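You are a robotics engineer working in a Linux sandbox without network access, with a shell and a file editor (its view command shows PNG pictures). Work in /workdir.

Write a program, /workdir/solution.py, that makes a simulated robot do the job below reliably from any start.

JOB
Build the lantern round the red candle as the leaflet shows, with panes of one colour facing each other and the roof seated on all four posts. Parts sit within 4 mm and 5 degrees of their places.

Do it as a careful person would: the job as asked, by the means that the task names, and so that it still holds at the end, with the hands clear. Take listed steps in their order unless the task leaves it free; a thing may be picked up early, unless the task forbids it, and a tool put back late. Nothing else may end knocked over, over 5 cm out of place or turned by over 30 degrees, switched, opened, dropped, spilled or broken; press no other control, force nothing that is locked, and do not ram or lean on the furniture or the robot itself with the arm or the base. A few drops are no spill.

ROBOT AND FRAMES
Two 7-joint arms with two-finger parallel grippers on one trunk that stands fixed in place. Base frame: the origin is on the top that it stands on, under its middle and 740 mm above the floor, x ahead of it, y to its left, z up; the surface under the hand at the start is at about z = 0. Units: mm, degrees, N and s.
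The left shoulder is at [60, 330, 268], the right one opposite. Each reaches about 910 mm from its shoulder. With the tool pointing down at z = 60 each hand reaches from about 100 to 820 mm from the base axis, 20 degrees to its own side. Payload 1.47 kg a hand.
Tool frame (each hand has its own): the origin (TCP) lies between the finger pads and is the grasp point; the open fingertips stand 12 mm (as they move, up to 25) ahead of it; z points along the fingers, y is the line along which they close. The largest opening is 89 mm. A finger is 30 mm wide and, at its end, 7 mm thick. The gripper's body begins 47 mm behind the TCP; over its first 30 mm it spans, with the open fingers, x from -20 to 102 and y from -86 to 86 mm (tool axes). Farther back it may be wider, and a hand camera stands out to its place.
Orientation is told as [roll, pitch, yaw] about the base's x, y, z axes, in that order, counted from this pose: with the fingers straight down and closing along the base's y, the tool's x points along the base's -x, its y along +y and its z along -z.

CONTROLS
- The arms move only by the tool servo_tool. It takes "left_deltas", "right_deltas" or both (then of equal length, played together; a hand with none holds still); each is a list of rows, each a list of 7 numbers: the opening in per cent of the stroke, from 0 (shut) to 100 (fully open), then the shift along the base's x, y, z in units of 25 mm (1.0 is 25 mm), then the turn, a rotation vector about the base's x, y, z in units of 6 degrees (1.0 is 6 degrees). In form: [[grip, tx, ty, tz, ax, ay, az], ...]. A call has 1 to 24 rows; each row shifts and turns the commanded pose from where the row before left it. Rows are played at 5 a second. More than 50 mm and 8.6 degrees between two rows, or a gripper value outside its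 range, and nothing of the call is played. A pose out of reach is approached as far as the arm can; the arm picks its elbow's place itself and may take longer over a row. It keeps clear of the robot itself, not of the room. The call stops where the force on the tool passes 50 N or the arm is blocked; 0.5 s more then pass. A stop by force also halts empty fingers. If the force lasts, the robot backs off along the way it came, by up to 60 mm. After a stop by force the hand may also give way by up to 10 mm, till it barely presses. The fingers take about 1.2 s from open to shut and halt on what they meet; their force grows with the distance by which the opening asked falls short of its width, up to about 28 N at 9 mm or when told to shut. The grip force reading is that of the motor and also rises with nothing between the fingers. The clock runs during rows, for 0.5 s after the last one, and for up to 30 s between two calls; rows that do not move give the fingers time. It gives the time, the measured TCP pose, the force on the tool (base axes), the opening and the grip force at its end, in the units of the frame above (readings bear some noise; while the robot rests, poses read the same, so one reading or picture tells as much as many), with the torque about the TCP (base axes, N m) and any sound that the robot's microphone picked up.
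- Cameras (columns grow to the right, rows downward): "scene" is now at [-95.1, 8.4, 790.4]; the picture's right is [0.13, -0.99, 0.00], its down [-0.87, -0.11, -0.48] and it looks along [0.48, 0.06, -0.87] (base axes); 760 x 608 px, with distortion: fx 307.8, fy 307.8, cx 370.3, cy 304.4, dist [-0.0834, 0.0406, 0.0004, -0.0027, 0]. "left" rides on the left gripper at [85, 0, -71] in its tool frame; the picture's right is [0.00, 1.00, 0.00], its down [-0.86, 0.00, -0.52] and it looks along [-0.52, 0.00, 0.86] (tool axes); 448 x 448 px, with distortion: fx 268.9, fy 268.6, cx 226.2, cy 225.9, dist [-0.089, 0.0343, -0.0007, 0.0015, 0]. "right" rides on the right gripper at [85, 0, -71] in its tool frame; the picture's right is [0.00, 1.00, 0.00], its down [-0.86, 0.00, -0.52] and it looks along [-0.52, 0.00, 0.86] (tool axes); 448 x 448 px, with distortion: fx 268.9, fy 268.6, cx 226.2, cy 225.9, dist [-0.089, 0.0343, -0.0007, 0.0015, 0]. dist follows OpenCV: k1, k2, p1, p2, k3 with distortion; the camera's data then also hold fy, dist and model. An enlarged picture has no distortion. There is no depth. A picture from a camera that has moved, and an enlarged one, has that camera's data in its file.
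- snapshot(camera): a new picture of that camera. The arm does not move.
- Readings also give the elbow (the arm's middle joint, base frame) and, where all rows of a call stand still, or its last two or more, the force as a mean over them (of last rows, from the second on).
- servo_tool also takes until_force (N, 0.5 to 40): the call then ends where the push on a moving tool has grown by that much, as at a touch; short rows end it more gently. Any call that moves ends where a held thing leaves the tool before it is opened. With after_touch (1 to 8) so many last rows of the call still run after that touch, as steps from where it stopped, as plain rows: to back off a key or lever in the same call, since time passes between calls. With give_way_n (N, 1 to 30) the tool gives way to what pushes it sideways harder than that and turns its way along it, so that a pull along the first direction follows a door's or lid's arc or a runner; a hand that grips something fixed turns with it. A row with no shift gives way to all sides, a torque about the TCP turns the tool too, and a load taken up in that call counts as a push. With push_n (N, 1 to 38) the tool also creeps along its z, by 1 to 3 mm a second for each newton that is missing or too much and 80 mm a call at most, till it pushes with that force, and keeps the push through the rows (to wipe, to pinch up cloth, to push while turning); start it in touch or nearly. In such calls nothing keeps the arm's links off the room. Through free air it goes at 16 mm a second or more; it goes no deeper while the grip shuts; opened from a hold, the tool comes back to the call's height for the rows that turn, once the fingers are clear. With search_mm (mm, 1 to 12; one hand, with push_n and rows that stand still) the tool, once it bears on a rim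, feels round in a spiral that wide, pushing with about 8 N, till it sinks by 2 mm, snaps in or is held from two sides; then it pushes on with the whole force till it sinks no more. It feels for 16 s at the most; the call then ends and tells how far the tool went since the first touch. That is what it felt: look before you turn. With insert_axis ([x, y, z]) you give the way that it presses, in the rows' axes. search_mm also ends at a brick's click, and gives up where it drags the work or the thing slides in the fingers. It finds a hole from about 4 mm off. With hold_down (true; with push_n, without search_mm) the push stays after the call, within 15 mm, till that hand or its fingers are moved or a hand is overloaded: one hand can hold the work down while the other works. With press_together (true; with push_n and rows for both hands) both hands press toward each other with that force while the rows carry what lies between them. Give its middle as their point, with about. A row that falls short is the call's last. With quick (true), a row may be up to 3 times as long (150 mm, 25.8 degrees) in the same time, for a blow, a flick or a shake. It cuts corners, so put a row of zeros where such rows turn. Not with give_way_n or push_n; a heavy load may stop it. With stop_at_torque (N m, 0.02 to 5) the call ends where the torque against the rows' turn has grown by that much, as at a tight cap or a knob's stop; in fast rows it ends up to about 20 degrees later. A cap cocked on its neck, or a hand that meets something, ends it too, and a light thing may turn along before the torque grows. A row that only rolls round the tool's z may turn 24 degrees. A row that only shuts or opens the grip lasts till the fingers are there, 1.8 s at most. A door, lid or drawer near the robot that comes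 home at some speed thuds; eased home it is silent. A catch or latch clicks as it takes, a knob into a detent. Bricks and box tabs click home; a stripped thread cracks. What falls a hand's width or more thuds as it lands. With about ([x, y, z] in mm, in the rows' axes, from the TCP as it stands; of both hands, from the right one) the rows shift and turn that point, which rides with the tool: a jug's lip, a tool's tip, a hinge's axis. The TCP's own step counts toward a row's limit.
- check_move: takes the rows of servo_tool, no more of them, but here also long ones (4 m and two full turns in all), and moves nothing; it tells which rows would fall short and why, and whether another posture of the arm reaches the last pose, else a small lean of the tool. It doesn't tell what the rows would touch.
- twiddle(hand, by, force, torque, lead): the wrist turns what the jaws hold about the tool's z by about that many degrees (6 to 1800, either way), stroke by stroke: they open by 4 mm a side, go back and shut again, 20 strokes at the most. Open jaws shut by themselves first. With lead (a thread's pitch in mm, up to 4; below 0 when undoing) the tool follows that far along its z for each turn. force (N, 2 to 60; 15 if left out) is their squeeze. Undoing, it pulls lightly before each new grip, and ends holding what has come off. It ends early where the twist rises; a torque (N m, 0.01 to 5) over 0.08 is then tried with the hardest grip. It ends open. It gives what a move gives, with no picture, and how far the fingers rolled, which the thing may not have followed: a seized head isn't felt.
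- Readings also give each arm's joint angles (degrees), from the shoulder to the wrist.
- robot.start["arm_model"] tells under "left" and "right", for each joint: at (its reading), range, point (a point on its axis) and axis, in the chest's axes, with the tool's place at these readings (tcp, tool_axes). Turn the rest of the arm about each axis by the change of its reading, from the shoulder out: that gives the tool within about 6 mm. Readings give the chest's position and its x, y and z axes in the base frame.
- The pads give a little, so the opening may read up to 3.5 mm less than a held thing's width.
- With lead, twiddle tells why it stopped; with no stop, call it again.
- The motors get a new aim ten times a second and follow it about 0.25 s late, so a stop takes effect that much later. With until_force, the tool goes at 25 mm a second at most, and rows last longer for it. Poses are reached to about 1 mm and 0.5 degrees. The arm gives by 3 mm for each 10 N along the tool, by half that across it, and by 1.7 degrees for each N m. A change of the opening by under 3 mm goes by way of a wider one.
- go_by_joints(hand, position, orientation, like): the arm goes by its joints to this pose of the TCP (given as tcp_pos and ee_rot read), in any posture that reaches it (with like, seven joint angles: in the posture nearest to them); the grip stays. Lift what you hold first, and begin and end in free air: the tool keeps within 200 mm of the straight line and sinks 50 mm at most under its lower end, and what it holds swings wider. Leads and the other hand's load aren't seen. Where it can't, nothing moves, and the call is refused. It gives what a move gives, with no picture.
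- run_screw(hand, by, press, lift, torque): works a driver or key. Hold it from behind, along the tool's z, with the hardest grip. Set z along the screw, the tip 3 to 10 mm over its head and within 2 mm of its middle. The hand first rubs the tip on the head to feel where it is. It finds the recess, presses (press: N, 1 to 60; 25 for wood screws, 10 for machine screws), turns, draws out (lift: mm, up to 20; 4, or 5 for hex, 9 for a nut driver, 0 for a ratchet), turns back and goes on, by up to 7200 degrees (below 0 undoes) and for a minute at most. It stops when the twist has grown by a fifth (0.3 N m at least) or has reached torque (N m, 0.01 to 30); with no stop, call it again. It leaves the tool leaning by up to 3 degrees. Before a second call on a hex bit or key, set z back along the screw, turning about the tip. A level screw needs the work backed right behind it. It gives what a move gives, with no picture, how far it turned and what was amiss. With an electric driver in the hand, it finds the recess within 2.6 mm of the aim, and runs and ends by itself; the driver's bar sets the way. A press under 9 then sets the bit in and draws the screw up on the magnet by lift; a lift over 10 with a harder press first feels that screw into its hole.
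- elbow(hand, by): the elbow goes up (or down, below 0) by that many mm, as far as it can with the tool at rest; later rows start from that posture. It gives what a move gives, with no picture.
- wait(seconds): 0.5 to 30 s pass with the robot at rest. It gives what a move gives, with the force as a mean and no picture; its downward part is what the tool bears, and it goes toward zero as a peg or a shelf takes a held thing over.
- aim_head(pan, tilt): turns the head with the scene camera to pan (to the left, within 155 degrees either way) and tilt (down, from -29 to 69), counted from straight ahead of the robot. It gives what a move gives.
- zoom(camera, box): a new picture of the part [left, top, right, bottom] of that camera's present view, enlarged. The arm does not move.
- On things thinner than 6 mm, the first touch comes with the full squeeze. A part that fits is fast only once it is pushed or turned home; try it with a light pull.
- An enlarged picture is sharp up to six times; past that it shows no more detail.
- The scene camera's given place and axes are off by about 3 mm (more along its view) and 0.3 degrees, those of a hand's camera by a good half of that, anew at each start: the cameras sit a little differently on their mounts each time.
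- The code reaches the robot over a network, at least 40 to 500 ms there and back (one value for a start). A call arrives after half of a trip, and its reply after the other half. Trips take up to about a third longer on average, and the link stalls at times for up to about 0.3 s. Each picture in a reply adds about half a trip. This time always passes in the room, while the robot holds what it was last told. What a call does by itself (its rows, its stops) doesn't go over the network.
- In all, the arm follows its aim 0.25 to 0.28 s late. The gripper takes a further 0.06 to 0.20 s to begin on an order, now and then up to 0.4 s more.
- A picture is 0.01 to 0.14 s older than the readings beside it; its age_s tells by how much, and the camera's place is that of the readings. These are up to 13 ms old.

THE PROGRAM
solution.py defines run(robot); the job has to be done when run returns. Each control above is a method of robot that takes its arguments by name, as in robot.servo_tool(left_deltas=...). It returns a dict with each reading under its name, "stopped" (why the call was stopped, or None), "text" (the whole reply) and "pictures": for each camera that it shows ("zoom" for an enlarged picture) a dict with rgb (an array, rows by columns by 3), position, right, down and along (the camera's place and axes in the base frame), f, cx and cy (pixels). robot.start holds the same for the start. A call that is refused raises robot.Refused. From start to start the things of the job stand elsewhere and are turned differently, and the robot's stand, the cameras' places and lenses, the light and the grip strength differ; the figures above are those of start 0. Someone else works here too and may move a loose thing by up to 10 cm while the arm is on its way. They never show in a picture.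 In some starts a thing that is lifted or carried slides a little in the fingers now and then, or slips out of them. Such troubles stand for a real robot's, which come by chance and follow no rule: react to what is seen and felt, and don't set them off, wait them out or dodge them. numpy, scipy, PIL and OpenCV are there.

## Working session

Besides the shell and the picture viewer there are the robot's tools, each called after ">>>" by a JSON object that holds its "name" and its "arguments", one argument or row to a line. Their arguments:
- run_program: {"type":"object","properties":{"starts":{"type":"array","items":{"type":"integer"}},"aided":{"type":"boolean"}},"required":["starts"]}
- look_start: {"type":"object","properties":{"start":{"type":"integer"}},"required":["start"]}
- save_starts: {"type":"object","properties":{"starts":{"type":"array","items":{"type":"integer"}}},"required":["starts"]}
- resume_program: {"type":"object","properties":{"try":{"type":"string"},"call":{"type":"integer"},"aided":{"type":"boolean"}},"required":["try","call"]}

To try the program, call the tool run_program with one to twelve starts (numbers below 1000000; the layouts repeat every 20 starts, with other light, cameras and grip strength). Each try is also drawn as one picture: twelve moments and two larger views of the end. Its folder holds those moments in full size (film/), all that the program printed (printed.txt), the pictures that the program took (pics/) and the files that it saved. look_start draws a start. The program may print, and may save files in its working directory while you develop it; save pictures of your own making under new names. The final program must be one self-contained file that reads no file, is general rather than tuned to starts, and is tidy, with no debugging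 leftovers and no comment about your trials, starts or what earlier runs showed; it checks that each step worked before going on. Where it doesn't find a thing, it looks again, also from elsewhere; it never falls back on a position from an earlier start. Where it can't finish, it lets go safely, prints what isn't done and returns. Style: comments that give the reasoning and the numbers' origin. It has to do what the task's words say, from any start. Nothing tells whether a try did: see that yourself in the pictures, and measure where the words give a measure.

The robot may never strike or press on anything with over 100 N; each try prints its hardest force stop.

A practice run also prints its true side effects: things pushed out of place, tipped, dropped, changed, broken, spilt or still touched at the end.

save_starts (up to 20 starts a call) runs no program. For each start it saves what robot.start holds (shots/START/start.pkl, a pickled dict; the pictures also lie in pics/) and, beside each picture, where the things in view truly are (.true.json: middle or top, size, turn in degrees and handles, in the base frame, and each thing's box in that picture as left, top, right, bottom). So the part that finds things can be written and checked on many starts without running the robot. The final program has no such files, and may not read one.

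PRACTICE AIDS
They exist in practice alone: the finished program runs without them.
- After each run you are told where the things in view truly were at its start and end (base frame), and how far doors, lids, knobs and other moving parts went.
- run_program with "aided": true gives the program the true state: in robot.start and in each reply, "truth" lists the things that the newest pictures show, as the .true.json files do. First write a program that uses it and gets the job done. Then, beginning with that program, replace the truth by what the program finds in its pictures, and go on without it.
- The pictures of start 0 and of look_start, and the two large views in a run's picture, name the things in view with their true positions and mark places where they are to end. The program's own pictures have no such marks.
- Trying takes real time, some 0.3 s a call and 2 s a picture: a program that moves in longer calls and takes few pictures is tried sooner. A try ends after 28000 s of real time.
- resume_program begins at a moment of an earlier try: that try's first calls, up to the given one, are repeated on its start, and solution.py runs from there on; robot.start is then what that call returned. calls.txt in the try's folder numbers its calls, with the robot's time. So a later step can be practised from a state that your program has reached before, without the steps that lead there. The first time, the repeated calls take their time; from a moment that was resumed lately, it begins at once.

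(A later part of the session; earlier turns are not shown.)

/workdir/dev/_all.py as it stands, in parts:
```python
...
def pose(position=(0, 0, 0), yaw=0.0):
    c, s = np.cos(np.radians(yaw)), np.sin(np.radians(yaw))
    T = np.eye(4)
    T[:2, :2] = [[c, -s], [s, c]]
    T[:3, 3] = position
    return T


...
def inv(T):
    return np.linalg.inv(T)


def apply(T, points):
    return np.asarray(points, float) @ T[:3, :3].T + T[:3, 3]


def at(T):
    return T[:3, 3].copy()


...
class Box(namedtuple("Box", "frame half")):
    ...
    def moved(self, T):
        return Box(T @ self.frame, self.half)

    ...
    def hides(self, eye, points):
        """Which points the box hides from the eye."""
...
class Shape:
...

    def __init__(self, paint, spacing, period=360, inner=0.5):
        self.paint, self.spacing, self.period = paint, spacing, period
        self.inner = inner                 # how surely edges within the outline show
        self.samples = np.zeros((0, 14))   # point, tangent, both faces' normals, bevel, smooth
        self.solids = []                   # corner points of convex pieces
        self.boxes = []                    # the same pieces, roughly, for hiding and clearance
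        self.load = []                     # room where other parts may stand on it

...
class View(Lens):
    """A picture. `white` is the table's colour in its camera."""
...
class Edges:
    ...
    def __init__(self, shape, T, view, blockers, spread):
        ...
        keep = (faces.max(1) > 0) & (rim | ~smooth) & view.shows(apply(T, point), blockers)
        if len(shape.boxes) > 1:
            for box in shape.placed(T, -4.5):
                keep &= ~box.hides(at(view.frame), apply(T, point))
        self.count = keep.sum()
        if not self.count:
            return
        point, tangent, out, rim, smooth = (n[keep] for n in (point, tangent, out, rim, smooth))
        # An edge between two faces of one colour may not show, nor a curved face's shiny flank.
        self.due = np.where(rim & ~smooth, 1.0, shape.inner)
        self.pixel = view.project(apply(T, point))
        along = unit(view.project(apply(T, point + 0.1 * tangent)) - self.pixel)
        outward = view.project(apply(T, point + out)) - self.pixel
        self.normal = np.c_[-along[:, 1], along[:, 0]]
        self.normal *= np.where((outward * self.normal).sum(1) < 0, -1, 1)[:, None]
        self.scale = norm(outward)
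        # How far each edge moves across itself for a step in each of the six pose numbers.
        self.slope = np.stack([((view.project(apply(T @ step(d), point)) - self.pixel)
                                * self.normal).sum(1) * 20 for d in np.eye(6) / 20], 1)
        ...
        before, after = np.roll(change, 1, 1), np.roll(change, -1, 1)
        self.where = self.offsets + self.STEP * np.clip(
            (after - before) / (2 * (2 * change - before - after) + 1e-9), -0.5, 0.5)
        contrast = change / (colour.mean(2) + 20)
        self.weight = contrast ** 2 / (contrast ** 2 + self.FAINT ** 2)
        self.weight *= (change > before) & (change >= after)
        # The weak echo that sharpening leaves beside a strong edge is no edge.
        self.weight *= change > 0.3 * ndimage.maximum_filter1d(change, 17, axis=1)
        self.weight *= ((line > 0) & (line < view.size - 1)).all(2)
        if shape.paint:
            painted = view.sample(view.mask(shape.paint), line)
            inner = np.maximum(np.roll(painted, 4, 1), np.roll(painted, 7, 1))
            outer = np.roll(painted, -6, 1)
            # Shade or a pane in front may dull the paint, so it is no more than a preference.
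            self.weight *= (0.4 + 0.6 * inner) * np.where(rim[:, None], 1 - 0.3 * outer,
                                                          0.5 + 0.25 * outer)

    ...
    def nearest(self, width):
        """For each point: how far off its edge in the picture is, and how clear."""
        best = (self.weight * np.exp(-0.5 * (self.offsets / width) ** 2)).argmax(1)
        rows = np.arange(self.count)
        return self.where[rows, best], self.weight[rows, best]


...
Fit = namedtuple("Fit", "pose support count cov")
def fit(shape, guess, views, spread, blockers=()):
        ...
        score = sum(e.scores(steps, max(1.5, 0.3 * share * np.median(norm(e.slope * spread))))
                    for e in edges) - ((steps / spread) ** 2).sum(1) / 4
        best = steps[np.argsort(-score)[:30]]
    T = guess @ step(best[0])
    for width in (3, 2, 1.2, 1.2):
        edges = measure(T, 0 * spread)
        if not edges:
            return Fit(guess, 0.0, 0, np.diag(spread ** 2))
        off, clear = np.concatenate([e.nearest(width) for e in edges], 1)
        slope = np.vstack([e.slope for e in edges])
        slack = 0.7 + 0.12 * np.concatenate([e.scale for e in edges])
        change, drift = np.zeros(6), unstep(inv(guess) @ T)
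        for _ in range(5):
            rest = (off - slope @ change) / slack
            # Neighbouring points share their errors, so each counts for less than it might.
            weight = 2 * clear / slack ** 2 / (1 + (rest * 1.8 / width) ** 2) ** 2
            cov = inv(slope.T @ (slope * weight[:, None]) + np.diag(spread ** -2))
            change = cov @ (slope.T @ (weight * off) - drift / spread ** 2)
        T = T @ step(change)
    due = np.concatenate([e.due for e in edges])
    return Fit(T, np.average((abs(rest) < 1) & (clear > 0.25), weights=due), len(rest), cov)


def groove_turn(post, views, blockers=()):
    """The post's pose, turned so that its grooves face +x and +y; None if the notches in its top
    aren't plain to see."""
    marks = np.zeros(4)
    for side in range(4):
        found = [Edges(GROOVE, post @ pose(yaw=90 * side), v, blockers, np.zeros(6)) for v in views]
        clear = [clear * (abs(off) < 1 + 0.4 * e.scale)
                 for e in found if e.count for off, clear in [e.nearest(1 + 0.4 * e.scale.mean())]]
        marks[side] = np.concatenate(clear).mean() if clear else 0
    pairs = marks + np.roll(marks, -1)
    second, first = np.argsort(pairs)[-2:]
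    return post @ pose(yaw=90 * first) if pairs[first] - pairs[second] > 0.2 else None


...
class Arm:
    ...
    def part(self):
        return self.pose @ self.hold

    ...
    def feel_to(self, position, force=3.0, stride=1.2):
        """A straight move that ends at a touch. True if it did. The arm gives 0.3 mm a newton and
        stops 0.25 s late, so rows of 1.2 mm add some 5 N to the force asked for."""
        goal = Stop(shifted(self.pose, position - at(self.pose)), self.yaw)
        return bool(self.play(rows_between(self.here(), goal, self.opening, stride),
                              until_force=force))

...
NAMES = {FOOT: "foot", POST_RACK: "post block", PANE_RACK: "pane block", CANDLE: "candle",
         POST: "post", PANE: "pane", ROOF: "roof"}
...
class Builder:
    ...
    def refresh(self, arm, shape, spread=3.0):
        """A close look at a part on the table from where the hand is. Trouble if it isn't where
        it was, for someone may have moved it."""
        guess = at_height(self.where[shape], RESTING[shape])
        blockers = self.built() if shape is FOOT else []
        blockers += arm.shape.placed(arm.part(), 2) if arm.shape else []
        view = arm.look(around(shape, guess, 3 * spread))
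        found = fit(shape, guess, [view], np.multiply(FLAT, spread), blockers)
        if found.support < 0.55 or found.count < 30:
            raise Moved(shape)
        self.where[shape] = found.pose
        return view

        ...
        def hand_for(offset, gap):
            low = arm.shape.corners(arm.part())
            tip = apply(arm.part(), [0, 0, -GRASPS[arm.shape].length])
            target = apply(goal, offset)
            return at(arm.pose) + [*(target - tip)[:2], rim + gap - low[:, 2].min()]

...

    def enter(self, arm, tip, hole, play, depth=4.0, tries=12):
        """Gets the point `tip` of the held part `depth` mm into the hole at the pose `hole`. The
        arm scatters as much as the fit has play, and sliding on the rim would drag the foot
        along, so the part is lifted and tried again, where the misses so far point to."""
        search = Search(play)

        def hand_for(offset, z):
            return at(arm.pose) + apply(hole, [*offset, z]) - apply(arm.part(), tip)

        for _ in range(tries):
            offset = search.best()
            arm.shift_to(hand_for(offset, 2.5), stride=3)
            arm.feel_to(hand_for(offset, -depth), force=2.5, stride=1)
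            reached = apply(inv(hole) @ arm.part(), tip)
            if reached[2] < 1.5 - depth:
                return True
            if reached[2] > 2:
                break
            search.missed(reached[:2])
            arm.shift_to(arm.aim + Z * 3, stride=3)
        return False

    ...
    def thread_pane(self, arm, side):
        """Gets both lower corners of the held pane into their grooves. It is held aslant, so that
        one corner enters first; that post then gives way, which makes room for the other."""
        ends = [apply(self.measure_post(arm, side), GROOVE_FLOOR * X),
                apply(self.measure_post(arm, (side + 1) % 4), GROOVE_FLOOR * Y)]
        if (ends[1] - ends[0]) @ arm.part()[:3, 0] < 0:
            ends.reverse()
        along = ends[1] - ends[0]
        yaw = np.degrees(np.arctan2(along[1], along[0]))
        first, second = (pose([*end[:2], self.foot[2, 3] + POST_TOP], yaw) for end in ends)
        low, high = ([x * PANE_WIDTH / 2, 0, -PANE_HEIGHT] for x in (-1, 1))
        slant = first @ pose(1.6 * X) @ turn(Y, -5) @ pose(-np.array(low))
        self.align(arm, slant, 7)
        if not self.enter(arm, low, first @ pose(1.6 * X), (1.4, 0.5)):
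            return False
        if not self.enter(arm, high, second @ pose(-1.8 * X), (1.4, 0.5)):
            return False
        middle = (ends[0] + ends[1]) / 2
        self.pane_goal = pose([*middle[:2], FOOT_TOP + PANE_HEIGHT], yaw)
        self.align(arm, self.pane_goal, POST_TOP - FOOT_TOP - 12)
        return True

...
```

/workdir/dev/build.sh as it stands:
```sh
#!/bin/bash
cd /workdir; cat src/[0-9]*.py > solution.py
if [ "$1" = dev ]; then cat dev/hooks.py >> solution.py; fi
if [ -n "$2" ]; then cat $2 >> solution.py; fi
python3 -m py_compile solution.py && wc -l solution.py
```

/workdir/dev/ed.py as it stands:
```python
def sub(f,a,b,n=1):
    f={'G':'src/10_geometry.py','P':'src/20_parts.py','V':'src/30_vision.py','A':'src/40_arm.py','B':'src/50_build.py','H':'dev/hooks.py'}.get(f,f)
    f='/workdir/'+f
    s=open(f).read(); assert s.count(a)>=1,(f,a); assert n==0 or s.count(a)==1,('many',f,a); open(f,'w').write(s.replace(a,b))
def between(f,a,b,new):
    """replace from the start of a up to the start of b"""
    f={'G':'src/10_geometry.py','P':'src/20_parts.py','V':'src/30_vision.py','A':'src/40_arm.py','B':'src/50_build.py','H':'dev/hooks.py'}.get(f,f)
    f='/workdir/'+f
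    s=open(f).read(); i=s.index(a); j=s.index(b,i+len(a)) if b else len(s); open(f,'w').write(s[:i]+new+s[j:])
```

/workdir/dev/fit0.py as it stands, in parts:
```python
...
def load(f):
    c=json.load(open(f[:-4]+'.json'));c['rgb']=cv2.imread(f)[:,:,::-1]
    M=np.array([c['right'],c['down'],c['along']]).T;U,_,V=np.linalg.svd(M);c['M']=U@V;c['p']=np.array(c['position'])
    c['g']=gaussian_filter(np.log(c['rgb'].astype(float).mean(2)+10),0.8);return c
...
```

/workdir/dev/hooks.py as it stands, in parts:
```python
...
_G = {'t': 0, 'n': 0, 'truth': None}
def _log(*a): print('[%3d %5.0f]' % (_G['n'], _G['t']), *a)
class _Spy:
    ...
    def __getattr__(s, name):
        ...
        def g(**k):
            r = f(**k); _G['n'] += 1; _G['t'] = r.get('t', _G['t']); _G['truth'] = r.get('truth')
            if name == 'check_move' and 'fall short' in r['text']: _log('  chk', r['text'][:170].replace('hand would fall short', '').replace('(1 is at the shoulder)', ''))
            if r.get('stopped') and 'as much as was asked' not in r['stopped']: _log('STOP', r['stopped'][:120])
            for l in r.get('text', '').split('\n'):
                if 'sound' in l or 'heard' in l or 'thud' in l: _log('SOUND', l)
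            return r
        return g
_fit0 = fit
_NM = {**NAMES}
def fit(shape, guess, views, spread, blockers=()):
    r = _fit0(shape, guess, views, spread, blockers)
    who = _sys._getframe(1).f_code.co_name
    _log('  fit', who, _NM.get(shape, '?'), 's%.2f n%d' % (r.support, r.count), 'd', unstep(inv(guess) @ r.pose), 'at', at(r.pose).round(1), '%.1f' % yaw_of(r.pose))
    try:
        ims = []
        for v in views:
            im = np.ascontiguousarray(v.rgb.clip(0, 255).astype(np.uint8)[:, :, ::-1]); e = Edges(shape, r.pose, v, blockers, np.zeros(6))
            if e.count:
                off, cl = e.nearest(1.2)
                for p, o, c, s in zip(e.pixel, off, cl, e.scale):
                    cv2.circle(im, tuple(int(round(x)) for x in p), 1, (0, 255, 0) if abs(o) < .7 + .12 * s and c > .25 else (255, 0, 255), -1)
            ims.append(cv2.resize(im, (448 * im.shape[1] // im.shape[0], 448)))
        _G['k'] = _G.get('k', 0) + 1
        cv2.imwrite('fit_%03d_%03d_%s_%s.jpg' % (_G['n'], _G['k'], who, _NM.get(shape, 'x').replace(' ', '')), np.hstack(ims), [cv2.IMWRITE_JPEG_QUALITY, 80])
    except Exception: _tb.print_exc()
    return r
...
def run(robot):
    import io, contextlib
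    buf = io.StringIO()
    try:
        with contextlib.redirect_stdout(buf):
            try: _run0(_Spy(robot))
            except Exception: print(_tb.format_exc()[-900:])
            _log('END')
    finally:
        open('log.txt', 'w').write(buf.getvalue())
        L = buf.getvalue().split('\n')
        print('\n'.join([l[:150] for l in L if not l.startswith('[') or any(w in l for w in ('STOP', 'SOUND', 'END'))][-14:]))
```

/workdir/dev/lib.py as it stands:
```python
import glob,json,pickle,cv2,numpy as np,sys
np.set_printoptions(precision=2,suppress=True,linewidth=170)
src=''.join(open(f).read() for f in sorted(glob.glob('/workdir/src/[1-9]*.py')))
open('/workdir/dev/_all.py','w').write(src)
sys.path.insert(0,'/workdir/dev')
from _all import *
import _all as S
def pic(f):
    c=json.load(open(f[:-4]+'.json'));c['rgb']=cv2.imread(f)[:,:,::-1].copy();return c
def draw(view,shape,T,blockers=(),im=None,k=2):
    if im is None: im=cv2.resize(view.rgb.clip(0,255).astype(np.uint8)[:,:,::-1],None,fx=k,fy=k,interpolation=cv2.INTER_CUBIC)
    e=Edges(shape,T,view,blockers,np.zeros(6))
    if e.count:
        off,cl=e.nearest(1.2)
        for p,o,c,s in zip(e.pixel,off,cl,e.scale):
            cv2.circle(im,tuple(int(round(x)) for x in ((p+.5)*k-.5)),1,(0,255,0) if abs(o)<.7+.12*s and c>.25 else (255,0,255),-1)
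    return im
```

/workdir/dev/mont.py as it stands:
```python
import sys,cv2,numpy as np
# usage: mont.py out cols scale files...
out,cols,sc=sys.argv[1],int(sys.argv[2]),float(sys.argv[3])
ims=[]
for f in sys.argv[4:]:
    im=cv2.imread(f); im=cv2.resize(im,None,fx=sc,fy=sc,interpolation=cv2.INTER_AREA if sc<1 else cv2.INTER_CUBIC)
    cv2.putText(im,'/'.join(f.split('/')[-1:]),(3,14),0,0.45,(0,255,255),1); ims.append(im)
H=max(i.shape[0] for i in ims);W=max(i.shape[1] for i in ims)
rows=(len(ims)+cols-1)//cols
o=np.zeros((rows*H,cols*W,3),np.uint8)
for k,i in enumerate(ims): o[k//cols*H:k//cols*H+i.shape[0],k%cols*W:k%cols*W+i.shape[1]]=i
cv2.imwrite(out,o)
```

```bash
cd /workdir/dev && python3 - <<'E'
from ed import *
sub('V','''        # An edge between two faces of one colour may not show, nor a curved face's shiny flank.
        self.due = np.where(rim & ~smooth, 1.0, shape.inner)
''','''        # How surely each should show: less so between two faces of one colour, on a curved
        # face's shiny flank, in the shade along the table, and behind what stands on the part.
        place = apply(T, point)
        self.due = np.where(rim & ~smooth & (place[:, 2] > 5), 1.0, shape.inner)
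        for box in shape.load:
            self.due[box.moved(T).hides(at(view.frame), place)] = 0.1
''')
sub('V','''        self.weight *= ((line > 0) & (line < view.size - 1)).all(2)
''','''        self.weight *= ((line > 0) & (line < view.size - 1)).all(2)
        self.plain = self.weight.copy()
''')
sub('V','''        """For each point: how far off its edge in the picture is, and how clear."""''','''        """For each point: how far off its edge in the picture is, how much it counts, and how
        clear it is whatever its colour."""''')
sub('V','return self.where[rows, best], self.weight[rows, best]','return self.where[rows, best], self.weight[rows, best], self.plain[rows, best]')
sub('V','off, clear = np.concatenate([e.nearest(width)','off, clear, plain = np.concatenate([e.nearest(width)')
sub('V','(abs(rest) < 1) & (clear > 0.25), weights=due','(abs(rest) < 1) & (plain > 0.25), weights=due')
sub('V','for off, clear in [e.nearest','for off, clear, _ in [e.nearest')
sub('P','inner=0.5):','inner=0.4):')
sub('H','off, cl = e.nearest(1.2)','off, _, cl = e.nearest(1.2)')
sub('dev/lib.py','off,cl=e.nearest(1.2)','off,_,cl=e.nearest(1.2)')
# record the inputs of every fit
sub('H',"            if name == 'check_move' and","            for p in r.get('pictures', {}).values(): _G['p'] = _G.get('p', 0) + 1; p['index'] = _G['p']\n            if name == 'check_move' and")
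sub('H',"_fit0 = fit\n","""_fit0 = fit
_FITS = []
_vi = View.__init__
def _view_init(s, picture, mount=np.eye(4), blockers=(), white=None):
    _vi(s, picture, mount, blockers, white); s.rec = (picture.get('index'), mount, [tuple(b) for b in blockers], s.white)
View.__init__ = _view_init
""")
sub('H',"    _log('  fit', who,","    _FITS.append((_G['n'], who, _NM.get(shape), guess, [v.rec for v in views], spread, [tuple(b) for b in blockers], tuple(r)))\n    _log('  fit', who,")
sub('H',"        open('log.txt', 'w')","        _pk.dump(_FITS, open('fits.pkl', 'wb'))\n        open('log.txt', 'w')")
sub('B','''            arm.feel_to(hand_for(offset, -depth), force=2.5, stride=1)
            reached = apply(inv(hole) @ arm.part(), tip)
            if reached[2] < 1.5 - depth:
                return True
            if reached[2] > 2:
                break
''','''            for force in forces:
                arm.feel_to(hand_for(offset, -depth - 0.3 * force), force=force, stride=1)
                reached = apply(inv(hole) @ arm.part(), tip)
                if reached[2] < 1 - depth:
                    return True
                if reached[2] > 2:
                    return False
''')
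sub('B','depth=4.0, tries=12','forces=(2.5, 8), depth=4.0, tries=8')
sub('B','first @ pose(1.6 * X), (1.4, 0.5))','first @ pose(1.6 * X), (1.4, 0.5), (1.8,))')
sub('B','second @ pose(-1.8 * X), (1.4, 0.5))','second @ pose(-1.8 * X), (1.4, 0.5), (1.8,))')
sub('B','found.support < 0.55 or','found.support < 0.5 or',0)
E
cat >> lib.py <<'E'
SH={v:k for k,v in NAMES.items()}
def fits(run):
    R='/workdir/runs/'+run+'/'
    files=[f for f in sorted(glob.glob(R+'pics/*.png'),key=lambda f:int(f.split('/')[-1].split('_')[0])) if not f.split('/')[-1].startswith('000_')]
    for n,who,name,guess,recs,spread,bl,res in pickle.load(open(R+'fits.pkl','rb')):
        mk=lambda recs=recs:[View(pic(files[i-1]),m,[Box(*b) for b in own],w) for i,m,own,w in recs]
        yield dict(n=n,who=who,name=name,shape=SH.get(name),guess=guess,views=mk,spread=spread,bl=[Box(*b) for b in bl],res=Fit(*res))
E
cd ..; dev/build.sh dev
```

```text
1497 solution.py
```

>>> {"name": "run_program", "arguments": {
  "starts": [11,1,3,6,7,8]
}}

```text
start 11: the program ran to its end; ended at 403 s after 239 calls; force stops 0; side effects: none; picture: runs/014_start11/film.png
truly, at the start (base frame, mm): lantern foot middle [342.0, 32.0, 12.0], turned 77.0 degrees; pillar candle middle [210.0, 29.0, 40.0], turned -71.0 degrees; grooved post middle [432.0, 367.0, 83.0], turned 71.0 degrees; grooved post middle [414.0, 315.0, 83.0], turned 161.0 degrees; grooved post middle [397.0, 263.0, 83.0], turned -19.0 degrees; grooved post middle [379.0, 211.0, 83.0], turned 161.0 degrees; amber pane middle [462.0, -178.0, 68.0], turned -3.0 degrees; frosted pane middle [460.0, -222.0, 68.0], turned -3.0 degrees; amber pane middle [456.0, -310.0, 68.0], turned -3.0 degrees; frosted pane middle [458.0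, -262.0, 68.0], turned -3.0 degrees; lantern roof middle [196.0, -191.0, 33.0], turned -54.0 degrees; pane block middle [459.0, -242.0, 15.0], turned -93.0 degrees; post block middle [405.0, 289.0, 15.0], turned -109.0 degrees; leaflet middle [601.0, 82.0, 133.0], turned -91.0 degrees; wooden lid middle [638.0, 420.0, 79.0], turned -96.0 degrees; candle middle [638.0, 420.0, 40.0], turned -96.0 degrees
truly, at the end (base frame, mm): lantern foot middle [342.0, 32.0, 12.0], turned 77.0 degrees; pillar candle middle [342.0, 31.0, 56.0], turned -71.0 degrees; grooved post middle [305.0, 90.0, 83.0], turned -103.0 degrees; grooved post middle [378.0, -26.0, 83.0], turned 77.0 degrees; grooved post middle [284.0, -4.0, 83.0], turned -13.0 degrees; grooved post middle [399.0, 68.0, 83.0], turned 167.0 degrees; amber pane middle [461.0, -177.0, 68.0], turned -3.0 degrees; frosted pane middle [460.0, -220.0, 68.0], turned -3.0 degrees; amber pane middle [353.0, 79.0, 84.0], turned -13.0 degrees; frosted pane middle [458.0, -260.0, 68.0], turned -3.0 degrees; lantern roof middle [196.0, -191.0, 33.0], turned -54.0 degrees; pane block middle [459.0, -240.0, 15.0], turned -93.0 degrees; leaflet middle [601.0, 82.0, 133.0], turned -91.0 degrees; post block middle [406.0, 289.0, 15.0], turned -109.0 degrees; wooden lid middle [638.0, 420.0, 79.0], turned -96.0 degrees
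  File "solution.py", line 1413, in run
    Builder(robot).build()
    ~~~~~~~~~~~~~~~~~~~~^^
  File "solution.py", line 1400, in build
    self.place_pane(colour, [(s + 2) % 4 for s in self.panes if self.panes[s] == colour])
    ~~~~~~~~~~~~~~~^^^^^^^^^^^^^^^^^^^^^^^^^^^^^^^^^^^^^^^^^^^^^^^^^^^^^^^^^^^^^^^^^^^^^^
  File "solution.py", line 1470, in g
    r = f(s, *a, **k)
  File "solution.py", line 1302, in place_pane
    raise Trouble(f"no {colour} pane to be made out in its block")
<run_path>.Trouble: no amber pane to be made out in its block

[239   402] END

start 1: the program ran to its end; ended at 347 s after 238 calls; force stops 0; side effects: none; picture: runs/014_start1/film.png
truly, at the start (base frame, mm): lantern foot middle [238.0, -70.0, 12.0], turned -34.0 degrees; pillar candle middle [258.0, 91.0, 40.0], turned 104.0 degrees; grooved post middle [416.0, 308.0, 83.0], turned 95.0 degrees; grooved post middle [421.0, 254.0, 83.0], turned -175.0 degrees; grooved post middle [426.0, 199.0, 83.0], turned 5.0 degrees; grooved post middle [431.0, 144.0, 83.0], turned -175.0 degrees; amber pane middle [430.0, -264.0, 68.0], turned 5.0 degrees; frosted pane middle [434.0, -308.0, 68.0], turned 5.0 degrees; amber pane middle [442.0, -396.0, 68.0], turned 5.0 degrees; frosted pane middle [438.0, -348.0, 68.0], turned 5.0 degrees; lantern roof middle [213.0, -287.0, 33.0], turned 56.0 degrees; pane block middle [436.0, -328.0, 15.0], turned -85.0 degrees; post block middle [424.0, 226.0, 15.0], turned -85.0 degrees; leaflet middle [623.0, -19.0, 133.0], turned -93.0 degrees; wooden lid middle [638.0, 370.0, 79.0], turned -96.0 degrees
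truly, at the end (base frame, mm): lantern foot middle [238.0, -70.0, 12.0], turned -34.0 degrees; pillar candle middle [237.0, -69.0, 56.0], turned 101.0 degrees; grooved post middle [251.0, -137.0, 83.0], turned 56.0 degrees; grooved post middle [224.0, -3.0, 83.0], turned -125.0 degrees; grooved post middle [171.0, -83.0, 83.0], turned -34.0 degrees; grooved post middle [304.0, -57.0, 83.0], turned 147.0 degrees; amber pane middle [430.0, -260.0, 68.0], turned 5.0 degrees; frosted pane middle [434.0, -302.0, 68.0], turned 5.0 degrees; amber pane middle [265.0, -31.0, 84.0], turned -34.0 degrees; frosted pane middle [438.0, -346.0, 68.0], turned 5.0 degrees; lantern roof middle [213.0, -287.0, 33.0], turned 56.0 degrees; pane block middle [436.0, -326.0, 15.0], turned -85.0 degrees; leaflet middle [623.0, -19.0, 133.0], turned -93.0 degrees; wooden lid middle [638.0, 370.0, 79.0], turned -96.0 degrees
  File "solution.py", line 1413, in run
    Builder(robot).build()
    ~~~~~~~~~~~~~~~~~~~~^^
  File "solution.py", line 1400, in build
    self.place_pane(colour, [(s + 2) % 4 for s in self.panes if self.panes[s] == colour])
    ~~~~~~~~~~~~~~~^^^^^^^^^^^^^^^^^^^^^^^^^^^^^^^^^^^^^^^^^^^^^^^^^^^^^^^^^^^^^^^^^^^^^^
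  File "solution.py", line 1470, in g
    r = f(s, *a, **k)
  File "solution.py", line 1302, in place_pane
    raise Trouble(f"no {colour} pane to be made out in its block")
<run_path>.Trouble: no amber pane to be made out in its block

[238   346] END

start 3: the program ran to its end; ended at 70 s after 57 calls; force stops 0; side effects: none; picture: runs/014_start3/film.png
truly, at the start (base frame, mm): lantern foot middle [413.0, 142.0, 12.0], turned -2.0 degrees; pillar candle middle [266.0, 159.0, 40.0], turned 131.0 degrees; grooved post middle [361.0, 465.0, 83.0], turned 109.0 degrees; grooved post middle [379.0, 413.0, 83.0], turned -161.0 degrees; grooved post middle [397.0, 361.0, 83.0], turned 19.0 degrees; grooved post middle [416.0, 309.0, 83.0], turned -161.0 degrees; amber pane middle [452.0, -109.0, 68.0], turned -1.0 degrees; frosted pane middle [451.0, -153.0, 68.0], turned -1.0 degrees; amber pane middle [449.0, -241.0, 68.0], turned -1.0 degrees; frosted pane middle [450.0, -194.0, 68.0], turned -1.0 degrees; lantern roof middle [194.0, 5.0, 33.0], turned -150.0 degrees; pane block middle [451.0, -173.0, 15.0], turned -91.0 degrees; leaflet middle [632.0, 111.0, 133.0], turned -90.0 degrees; post block middle [388.0, 387.0, 15.0], turned -71.0 degrees; wooden lid middle [638.0, 520.0, 79.0], turned -96.0 degrees
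truly, at the end (base frame, mm): lantern foot middle [413.0, 142.0, 12.0], turned -2.0 degrees; pillar candle middle [283.0, 106.0, 40.0], turned 129.0 degrees; grooved post middle [361.0, 465.0, 83.0], turned 109.0 degrees; grooved post middle [379.0, 413.0, 83.0], turned -161.0 degrees; grooved post middle [397.0, 361.0, 83.0], turned 19.0 degrees; grooved post middle [416.0, 309.0, 83.0], turned -161.0 degrees; amber pane middle [452.0, -109.0, 68.0], turned -1.0 degrees; frosted pane middle [451.0, -153.0, 68.0], turned -1.0 degrees; amber pane middle [449.0, -241.0, 68.0], turned -1.0 degrees; frosted pane middle [450.0, -194.0, 68.0], turned -1.0 degrees; lantern roof middle [194.0, 5.0, 33.0], turned -150.0 degrees; post block middle [388.0, 387.0, 15.0], turned -71.0 degrees; leaflet middle [632.0, 111.0, 133.0], turned -90.0 degrees; pane block middle [451.0, -173.0, 15.0], turned -91.0 degrees
  File "solution.py", line 1217, in place_candle
    self.take(arm, CANDLE, plan.pick, sight)
    ~~~~~~~~~^^^^^^^^^^^^^^^^^^^^^^^^^^^^^^^
  File "solution.py", line 1074, in take
    part = sight()
  File "solution.py", line 1214, in sight
    self.refresh(arm, CANDLE, 5)
    ~~~~~~~~~~~~^^^^^^^^^^^^^^^^
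  File "solution.py", line 986, in refresh
    raise Moved(shape)
<run_path>.Moved: the candle isn't where it was

[ 57    70] END

start 6: the program ran to its end; ended at 68 s after 57 calls; force stops 0; side effects: none; picture: runs/014_start6/film.png
truly, at the start (base frame, mm): lantern foot middle [357.0, 42.0, 12.0], turned 171.0 degrees; pillar candle middle [191.0, 126.0, 40.0], turned 150.0 degrees; grooved post middle [370.0, 356.0, 83.0], turned 109.0 degrees; grooved post middle [388.0, 304.0, 83.0], turned -161.0 degrees; grooved post middle [406.0, 252.0, 83.0], turned 19.0 degrees; grooved post middle [424.0, 200.0, 83.0], turned -161.0 degrees; amber pane middle [387.0, -222.0, 68.0], turned 1.0 degrees; frosted pane middle [388.0, -266.0, 68.0], turned 1.0 degrees; amber pane middle [389.0, -354.0, 68.0], turned 1.0 degrees; frosted pane middle [388.0, -307.0, 68.0], turned 1.0 degrees; lantern roof middle [211.0, -219.0, 33.0], turned 125.0 degrees; pane block middle [388.0, -286.0, 15.0], turned -89.0 degrees; leaflet middle [609.0, 55.0, 133.0], turned -91.0 degrees; post block middle [397.0, 278.0, 15.0], turned -71.0 degrees
truly, at the end (base frame, mm): lantern foot middle [357.0, 42.0, 12.0], turned 171.0 degrees; pillar candle middle [180.0, 187.0, 40.0], turned 151.0 degrees; grooved post middle [370.0, 356.0, 83.0], turned 109.0 degrees; grooved post middle [388.0, 304.0, 83.0], turned -161.0 degrees; grooved post middle [406.0, 252.0, 83.0], turned 19.0 degrees; grooved post middle [424.0, 200.0, 83.0], turned -161.0 degrees; amber pane middle [387.0, -222.0, 68.0], turned 1.0 degrees; frosted pane middle [388.0, -266.0, 68.0], turned 1.0 degrees; amber pane middle [389.0, -354.0, 68.0], turned 1.0 degrees; frosted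 pane middle [388.0, -307.0, 68.0], turned 1.0 degrees; lantern roof middle [211.0, -219.0, 33.0], turned 125.0 degrees; post block middle [397.0, 278.0, 15.0], turned -71.0 degrees; leaflet middle [609.0, 55.0, 133.0], turned -91.0 degrees; pane block middle [388.0, -286.0, 15.0], turned -89.0 degrees
  File "solution.py", line 1217, in place_candle
    self.take(arm, CANDLE, plan.pick, sight)
    ~~~~~~~~~^^^^^^^^^^^^^^^^^^^^^^^^^^^^^^^
  File "solution.py", line 1074, in take
    part = sight()
  File "solution.py", line 1214, in sight
    self.refresh(arm, CANDLE, 5)
    ~~~~~~~~~~~~^^^^^^^^^^^^^^^^
  File "solution.py", line 986, in refresh
    raise Moved(shape)
<run_path>.Moved: the candle isn't where it was

[ 57    68] END

start 7: the program ran to its end; ended at 348 s after 271 calls; force stops 0; side effects: none; picture: runs/014_start7/film.png
truly, at the start (base frame, mm): lantern foot middle [220.0, 72.0, 12.0], turned 35.0 degrees; pillar candle middle [205.0, 274.0, 40.0], turned -90.0 degrees; grooved post middle [308.0, 376.0, 83.0], turned 116.0 degrees; grooved post middle [332.0, 327.0, 83.0], turned -154.0 degrees; grooved post middle [355.0, 277.0, 83.0], turned 26.0 degrees; grooved post middle [379.0, 227.0, 83.0], turned -154.0 degrees; amber pane middle [336.0, -116.0, 68.0], turned -12.0 degrees; frosted pane middle [327.0, -159.0, 68.0], turned -12.0 degrees; amber pane middle [308.0, -245.0, 68.0], turned -12.0 degrees; frosted pane middle [318.0, -199.0, 68.0], turned -12.0 degrees; lantern roof middle [147.0, -194.0, 33.0], turned -174.0 degrees; leaflet middle [537.0, 50.0, 133.0], turned -90.0 degrees; pane block middle [323.0, -179.0, 15.0], turned -102.0 degrees; post block middle [344.0, 302.0, 15.0], turned -64.0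 degrees; wooden lid middle [538.0, 470.0, 79.0], turned -96.0 degrees; candle middle [538.0, 470.0, 40.0], turned -96.0 degrees
truly, at the end (base frame, mm): lantern foot middle [220.0, 72.0, 12.0], turned 35.0 degrees; pillar candle middle [220.0, 72.0, 56.0], turned -93.0 degrees; grooved post middle [153.0, 84.0, 83.0], turned -55.0 degrees; grooved post middle [286.0, 60.0, 83.0], turned 125.0 degrees; grooved post middle [208.0, 5.0, 83.0], turned 34.0 degrees; grooved post middle [231.0, 139.0, 83.0], turned -146.0 degrees; amber pane middle [336.0, -116.0, 68.0], turned -12.0 degrees; frosted pane middle [327.0, -159.0, 68.0], turned -12.0 degrees; amber pane middle [258.0, 99.0, 84.0], turned -55.0 degrees; frosted pane middle [318.0, -199.0, 68.0], turned -12.0 degrees; lantern roof middle [147.0, -194.0, 33.0], turned -174.0 degrees; pane block middle [323.0, -179.0, 15.0], turned -102.0 degrees; leaflet middle [537.0, 50.0, 133.0], turned -90.0 degrees; wooden lid middle [538.0, 470.0, 79.0], turned -96.0 degrees; wooden lid middle [563.0, 565.0, 79.0], turned -82.0 degrees; post block middle [344.0, 302.0, 15.0], turned -64.0 degrees
  File "solution.py", line 1413, in run
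    Builder(robot).build()
    ~~~~~~~~~~~~~~~~~~~~^^
  File "solution.py", line 1400, in build
    self.place_pane(colour, [(s + 2) % 4 for s in self.panes if self.panes[s] == colour])
    ~~~~~~~~~~~~~~~^^^^^^^^^^^^^^^^^^^^^^^^^^^^^^^^^^^^^^^^^^^^^^^^^^^^^^^^^^^^^^^^^^^^^^
  File "solution.py", line 1470, in g
    r = f(s, *a, **k)
  File "solution.py", line 1302, in place_pane
    raise Trouble(f"no {colour} pane to be made out in its block")
<run_path>.Trouble: no amber pane to be made out in its block

[271   347] END

start 8: the program ran to its end; ended at 391 s after 238 calls; force stops 0; side effects: none; picture: runs/014_start8/film.png
truly, at the start (base frame, mm): lantern foot middle [427.0, 41.0, 12.0], turned -96.0 degrees; pillar candle middle [375.0, -97.0, 40.0], turned -123.0 degrees; grooved post middle [472.0, 377.0, 83.0], turned 77.0 degrees; grooved post middle [460.0, 323.0, 83.0], turned 167.0 degrees; grooved post middle [447.0, 270.0, 83.0], turned -13.0 degrees; grooved post middle [435.0, 216.0, 83.0], turned 167.0 degrees; amber pane middle [436.0, -217.0, 68.0], turned 1.0 degrees; frosted pane middle [437.0, -261.0, 68.0], turned 1.0 degrees; amber pane middle [438.0, -349.0, 68.0], turned 1.0 degrees; frosted pane middle [438.0, -301.0, 68.0], turned 1.0 degrees; lantern roof middle [172.0, -175.0, 33.0], turned -133.0 degrees; post block middle [453.0, 297.0, 15.0], turned -103.0 degrees; pane block middle [437.0, -281.0, 15.0], turned -89.0 degrees; leaflet middle [637.0, 0.0, 133.0], turned -90.0 degrees; wooden lid middle [638.0, 420.0, 79.0], turned -96.0 degrees; candle middle [638.0, 420.0, 40.0], turned -96.0 degrees
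truly, at the end (base frame, mm): lantern foot middle [427.0, 41.0, 12.0], turned -96.0 degrees; pillar candle middle [427.0, 40.0, 56.0], turned -123.0 degrees; grooved post middle [469.0, -12.0, 83.0], turned 84.0 degrees; grooved post middle [385.0, 94.0, 83.0], turned -96.0 degrees; grooved post middle [374.0, -2.0, 83.0], turned -6.0 degrees; grooved post middle [480.0, 83.0, 83.0], turned 174.0 degrees; amber pane middle [436.0, -215.0, 68.0], turned 1.0 degrees; frosted pane middle [437.0, -259.0, 68.0], turned 1.0 degrees; amber pane middle [421.0, -7.0, 84.0], turned -6.0 degrees; frosted pane middle [437.0, -299.0, 68.0], turned 1.0 degrees; lantern roof middle [172.0, -175.0, 33.0], turned -133.0 degrees; pane block middle [437.0, -279.0, 15.0], turned -89.0 degrees; leaflet middle [637.0, 0.0, 133.0], turned -90.0 degrees; post block middle [453.0, 297.0, 15.0], turned -103.0 degrees; wooden lid middle [638.0, 420.0, 79.0], turned -96.0 degrees
  File "solution.py", line 1413, in run
    Builder(robot).build()
    ~~~~~~~~~~~~~~~~~~~~^^
  File "solution.py", line 1400, in build
    self.place_pane(colour, [(s + 2) % 4 for s in self.panes if self.panes[s] == colour])
    ~~~~~~~~~~~~~~~^^^^^^^^^^^^^^^^^^^^^^^^^^^^^^^^^^^^^^^^^^^^^^^^^^^^^^^^^^^^^^^^^^^^^^
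  File "solution.py", line 1470, in g
    r = f(s, *a, **k)
  File "solution.py", line 1302, in place_pane
    raise Trouble(f"no {colour} pane to be made out in its block")
<run_path>.Trouble: no amber pane to be made out in its block

[238   390] END
```

```bash
cd /workdir; for r in 014_start11 014_start7; do echo == $r; sed -n '/place_pane/,$p' runs/$r/log.txt | grep '^\[' | cut -c1-140 | sed 's/  */ /g'; done; for r in 014_start1 014_start8; do echo == $r; sed -n '/place_pane/,$p' runs/$r/log.txt | grep 'miss\|enter\|hold\|felt\|let go' | cut -c1-140 | sed 's/  */ /g'; done; grep -c miss runs/014*/log.txt; cd runs;  python3 ../dev/mont.py ../dev/a.png 2 0.9 $(ls 014_start11/fit_*hold_pane* | head -1) $(ls 014_start7/fit_*hold_pane* | head -1) $(ls 014_start7/fit_*measure* | head -2)  $(ls 014_start7/fit_*sight_pane* | tail -1) $(ls 014_start11/fit_*sight_pane* | tail -1)
```

```text
== 014_start11
[196 331] >> place_pane amber [0, 1, 2, 3]
[201 339] fit refresh pane block s0.76 n116 d [-0.21 -0.78 0. 0. 0. 0.26] at [ 459.4 -242.5 0. ] 87.6
[202 339] fit sight_pane pane s0.83 n156 d [-0.3 1.92 0.22 1.32 -0.12 0.08] at [ 456.8 -311.6 128.1] 177.7
[202 339] fit sight_pane pane s0.60 n156 d [-0.59 3.17 0.17 0.61 -0.19 -0.22] at [ 457.2 -308.7 128.2] 177.4
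[202 339] fit sight_pane pane s0.50 n156 d [-1.05 2.36 0.08 1.35 -0.36 -0.12] at [ 457.9 -303.6 128.1] 177.5
[203 339] plan right [ 457. -305. 122.] -182 [352. 78. 138.] -193
[206 343] fit refresh pane block s0.82 n164 d [-0.19 0.38 0. 0. -0. -0.14] at [ 459. -242.7 0. ] 87.5
[208 345] fit refresh pane block s0.80 n164 d [ 0.1 -0.22 0. 0. -0. 0.08] at [ 459.2 -242.6 0. ] 87.6
[216 362] fit refresh foot s0.88 n170 d [-0.66 -0.7 0. -0. 0. 0.14] at [342.2 30.8 0. ] 77.4
[219 370] felt [0.04 0. 6.18]
[221 370] fit check_hold pane s0.85 n115 d [-0.62 0.19 0.27 0.18 -0.32 0.43] at [353. 79.3 284.9] 167.9
[221 370] hold [-0.59 0.19 6.45 0.18 -0.32 0.43] w 3.0
[222 370] fit sight_foot foot s0.90 n216 d [ 0.21 -0.14 0. -0. 0. -0.02] at [342.4 31. 0. ] 77.4
[223 370] fit measure_post post s0.95 n130 d [-0.08 -0.19 0.12 0.17 -0.42 -0.32] at [399.8 67.5 158.1] 167.0
[224 370] fit measure_post post s0.93 n56 d [-0.25 -0.95 0.01 -0.06 -0.2 0.03] at [305.2 88.7 158. ] -102.6
[227 379] enter True [ 0.92 1.2 -4.5 ] F [-0.9 -0.5 -0.2]
[229 382] enter True [ 0.93 0.65 -4.76] F [-0.6 -0.1 0. ]
[233 394] let go pane top at [353.7 78.37 144.35] on foot [ 48.75 -0.69 144.35] tilt 0.1 F [ 0.3 -0.4 1.2]
[235 398] >> place_pane amber [3]
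[238 402] fit refresh pane block s0.86 n164 d [1.46 0.21 0. 0. 0. 0.1 ] at [ 459.1 -241.1 0. ] 87.7
[239 402] fit sight_pane pane s0.30 n156 d [ 0.18 -0.32 0.02 0.89 0.17 -1.52] at [ 457.9 -266. 128. ] 176.2
[239 402] fit sight_pane pane s0.49 n156 d [ 2.69 0.14 0.06 0.7 -0.28 -0.06] at [ 455.5 -262.2 128.1] 177.6
[239 402] fit sight_pane pane s0.86 n105 d [ 1.31 1.47 -0.03 -0.13 -0.22 0. ] at [ 457. -259.3 127.9] 177.7
[239 402] fit sight_pane pane s0.59 n156 d [ 0.26 -2.15 0.15 -0.09 0.35 0.17] at [ 459.6 -222.2 128.1] 177.9
[239 402] fit sight_pane pane s0.53 n156 d [-1.1 1.88 0.06 -2.03 -0.15 0.68] at [ 460.9 -222.1 128.1] 178.4
[239 402] fit sight_pane pane s0.24 n156 d [ 0.2 -0.89 0.06 -1.06 0.15 -0.05] at [ 459.9 -215. 127.9] 177.6
[239 402] fit sight_pane pane s0.46 n156 d [-0.73 -1.92 0.08 -0.54 0.21 0.31] at [ 462.2 -180.5 128.1] 178.0
[239 402] fit sight_pane pane s0.29 n156 d [-0.48 -0.13 0.04 -0.36 0.52 -0.5 ] at [ 462.1 -178.1 128. ] 177.2
[239 402] fit sight_pane pane s0.22 n156 d [ 0.08 0.28 -0.12 -0.55 0.41 -0.28] at [ 461.7 -174.2 127.8] 177.4
[239 402] END
== 014_start7
[228 287] >> place_pane amber [0, 1, 2, 3]
[233 294] fit refresh pane block s0.94 n116 d [-0.29 -0.64 0. -0. 0. -0.13] at [ 322.3 -180. 0. ] 77.9
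[234 294] fit sight_pane pane s0.88 n125 d [ 0.03 2.65 0.14 -0.31 -0.04 -0.06] at [ 307.5 -248.3 128. ] 167.8
[234 294] fit sight_pane pane s0.61 n125 d [-0.58 3.42 0.84 -0.99 -0.07 -0.07] at [ 308.9 -245.1 128.8] 167.8
[234 294] fit sight_pane pane s0.40 n125 d [-1.69 0.83 0.01 0.2 -0.38 -0.16] at [ 311.4 -238.7 128. ] 167.7
[235 294] plan right [ 309. -242. 122.] -192 [260. 98. 138.] -235
[238 298] fit refresh pane block s0.63 n164 d [-0.1 0.92 -0. -0. -0. 0.09] at [ 321.3 -179.9 -0. ] 78.0
[240 300] fit refresh pane block s0.64 n164 d [-0.14 -0.14 -0. -0. -0. 0.04] at [ 321.5 -180.1 -0. ] 78.0
[248 315] fit refresh foot s0.83 n144 d [-0.91 0.28 0. -0. 0. -0.04] at [219.3 70.6 0. ] 34.8
[251 321] felt [ 0.24 0. -4.59]
[253 321] fit check_hold pane s0.87 n117 d [-1.09 0.19 0.58 0.11 -0.1 -0.19] at [258. 95.4 285.2] 124.7
[253 321] hold [-0.86 0.19 -4.02 0.11 -0.1 -0.19] w 2.9
[254 321] fit sight_foot foot s0.84 n195 d [-0.05 0.18 -0. -0. 0. -0.01] at [219.2 70.7 0. ] 34.7
[255 321] fit measure_post post s0.92 n130 d [-0.26 -0.13 0.19 0.13 -0.49 -0.2 ] at [286.2 58.5 158.2] 124.5
[256 321] fit measure_post post s1.00 n62 d [-0.41 -0.27 -0.13 -0.17 -0.11 -0.01] at [231.4 138. 157.9] -145.3
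[259 327] enter True [-0.65 -0.05 -5.41] F [0.9 0.3 0.3]
[261 330] enter True [ 0.12 0.09 -4.7 ] F [ 0.7 -0.3 -1.1]
[265 342] let go pane top at [259.23 98.29 144.58] on foot [ 48.63 -0.18 144.58] tilt 0.2 F [-0.3 -0.7 -1. ]
[267 345] >> place_pane amber [3]
[270 347] fit refresh pane block s0.99 n116 d [-0.09 -1.03 0. 0. -0. -0.13] at [ 322.4 -180.4 0. ] 77.9
[271 347] fit sight_pane pane s0.68 n125 d [-0.5 2.16 0. -0.66 0.07 -0.32] at [ 317.2 -207.3 127.8] 167.5
[271 347] fit sight_pane pane s0.75 n125 d [ 0.23 0.1 -0.03 0.08 0.11 -0.05] at [ 317.8 -201. 128. ] 167.8
[271 347] fit sight_pane pane s0.84 n125 d [-0.13 1.52 0.19 -0.73 -0.04 0.26] at [ 318.7 -198.3 128.2] 168.1
[271 347] fit sight_pane pane s0.71 n125 d [-0.31 -1.85 0.23 -1.32 -0.09 0.08] at [ 326.7 -162.3 128.2] 167.9
[271 347] fit sight_pane pane s0.49 n125 d [-0.12 1.78 -0.14 -0.71 0.62 -0.14] at [ 326.6 -161.6 127.9] 167.7
[271 347] fit sight_pane pane s0.33 n125 d [-0.26 3.28 -0.52 -0.54 0.49 -0.3 ] at [ 327.3 -159. 127.5] 167.6
[271 347] fit sight_pane pane s0.62 n125 d [-0.21 -3.74 0.33 0.12 -0.1 -0.15] at [ 335.8 -119.4 128.4] 167.7
[271 347] fit sight_pane pane s0.60 n125 d [-0.12 -0.11 -0.28 -1.23 0.07 -0.12] at [ 335.8 -118.7 127.7] 167.7
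[271 347] fit sight_pane pane s0.31 n125 d [-0.24 1.42 -0.35 -0.22 -0.12 0.07] at [ 336.5 -116.1 127.6] 167.9
[271 347] END
== 014_start1
[218 320] felt [0.25 0. 6.95]
[220 320] fit check_hold pane s0.84 n103 d [-0.34 -1.14 -0.26 0.06 -0.19 0.08] at [263.5 -28.7 284.7] 146.2
[220 320] hold [-0.09 -1.14 6.69 0.06 -0.19 0.08] w 3.0
[226 326] enter True [-0.18 -0.19 -4.91] F [ 0.2 0.6 -1. ]
[228 329] enter True [ 0.1 -0.04 -4.86] F [ 0.3 0.5 -1. ]
[232 340] let go pane top at [264.51 -29.51 144.19] on foot [ 47.84 -1.85 144.19] tilt 0.3 F [-1. -0.4 -0.4]
== 014_start8
[216 357] felt [0.09 0. 2.78]
[218 357] fit check_hold pane s0.92 n103 d [-0.51 -0.79 -0.12 -0.11 -0.64 0.11] at [422.7 -5.3 285.5] 174.3
[218 357] hold [-0.42 -0.79 2.65 -0.11 -0.64 0.11] w 3.0
[226 368] enter True [ 0.45 0.35 -3.94] F [ 0.4 0. -0.4]
[228 371] enter True [ 0.19 -0.06 -4.88] F [-0.7 0.5 -0.2]
[232 384] let go pane top at [420.96 -6.35 144.26] on foot [-48.33 0.7 144.26] tilt 0.2 F [0. 0.8 0.7]
runs/014_start1/log.txt:0
runs/014_start11/log.txt:0
runs/014_start3/log.txt:0
runs/014_start6/log.txt:0
runs/014_start7/log.txt:0
runs/014_start8/log.txt:0
```

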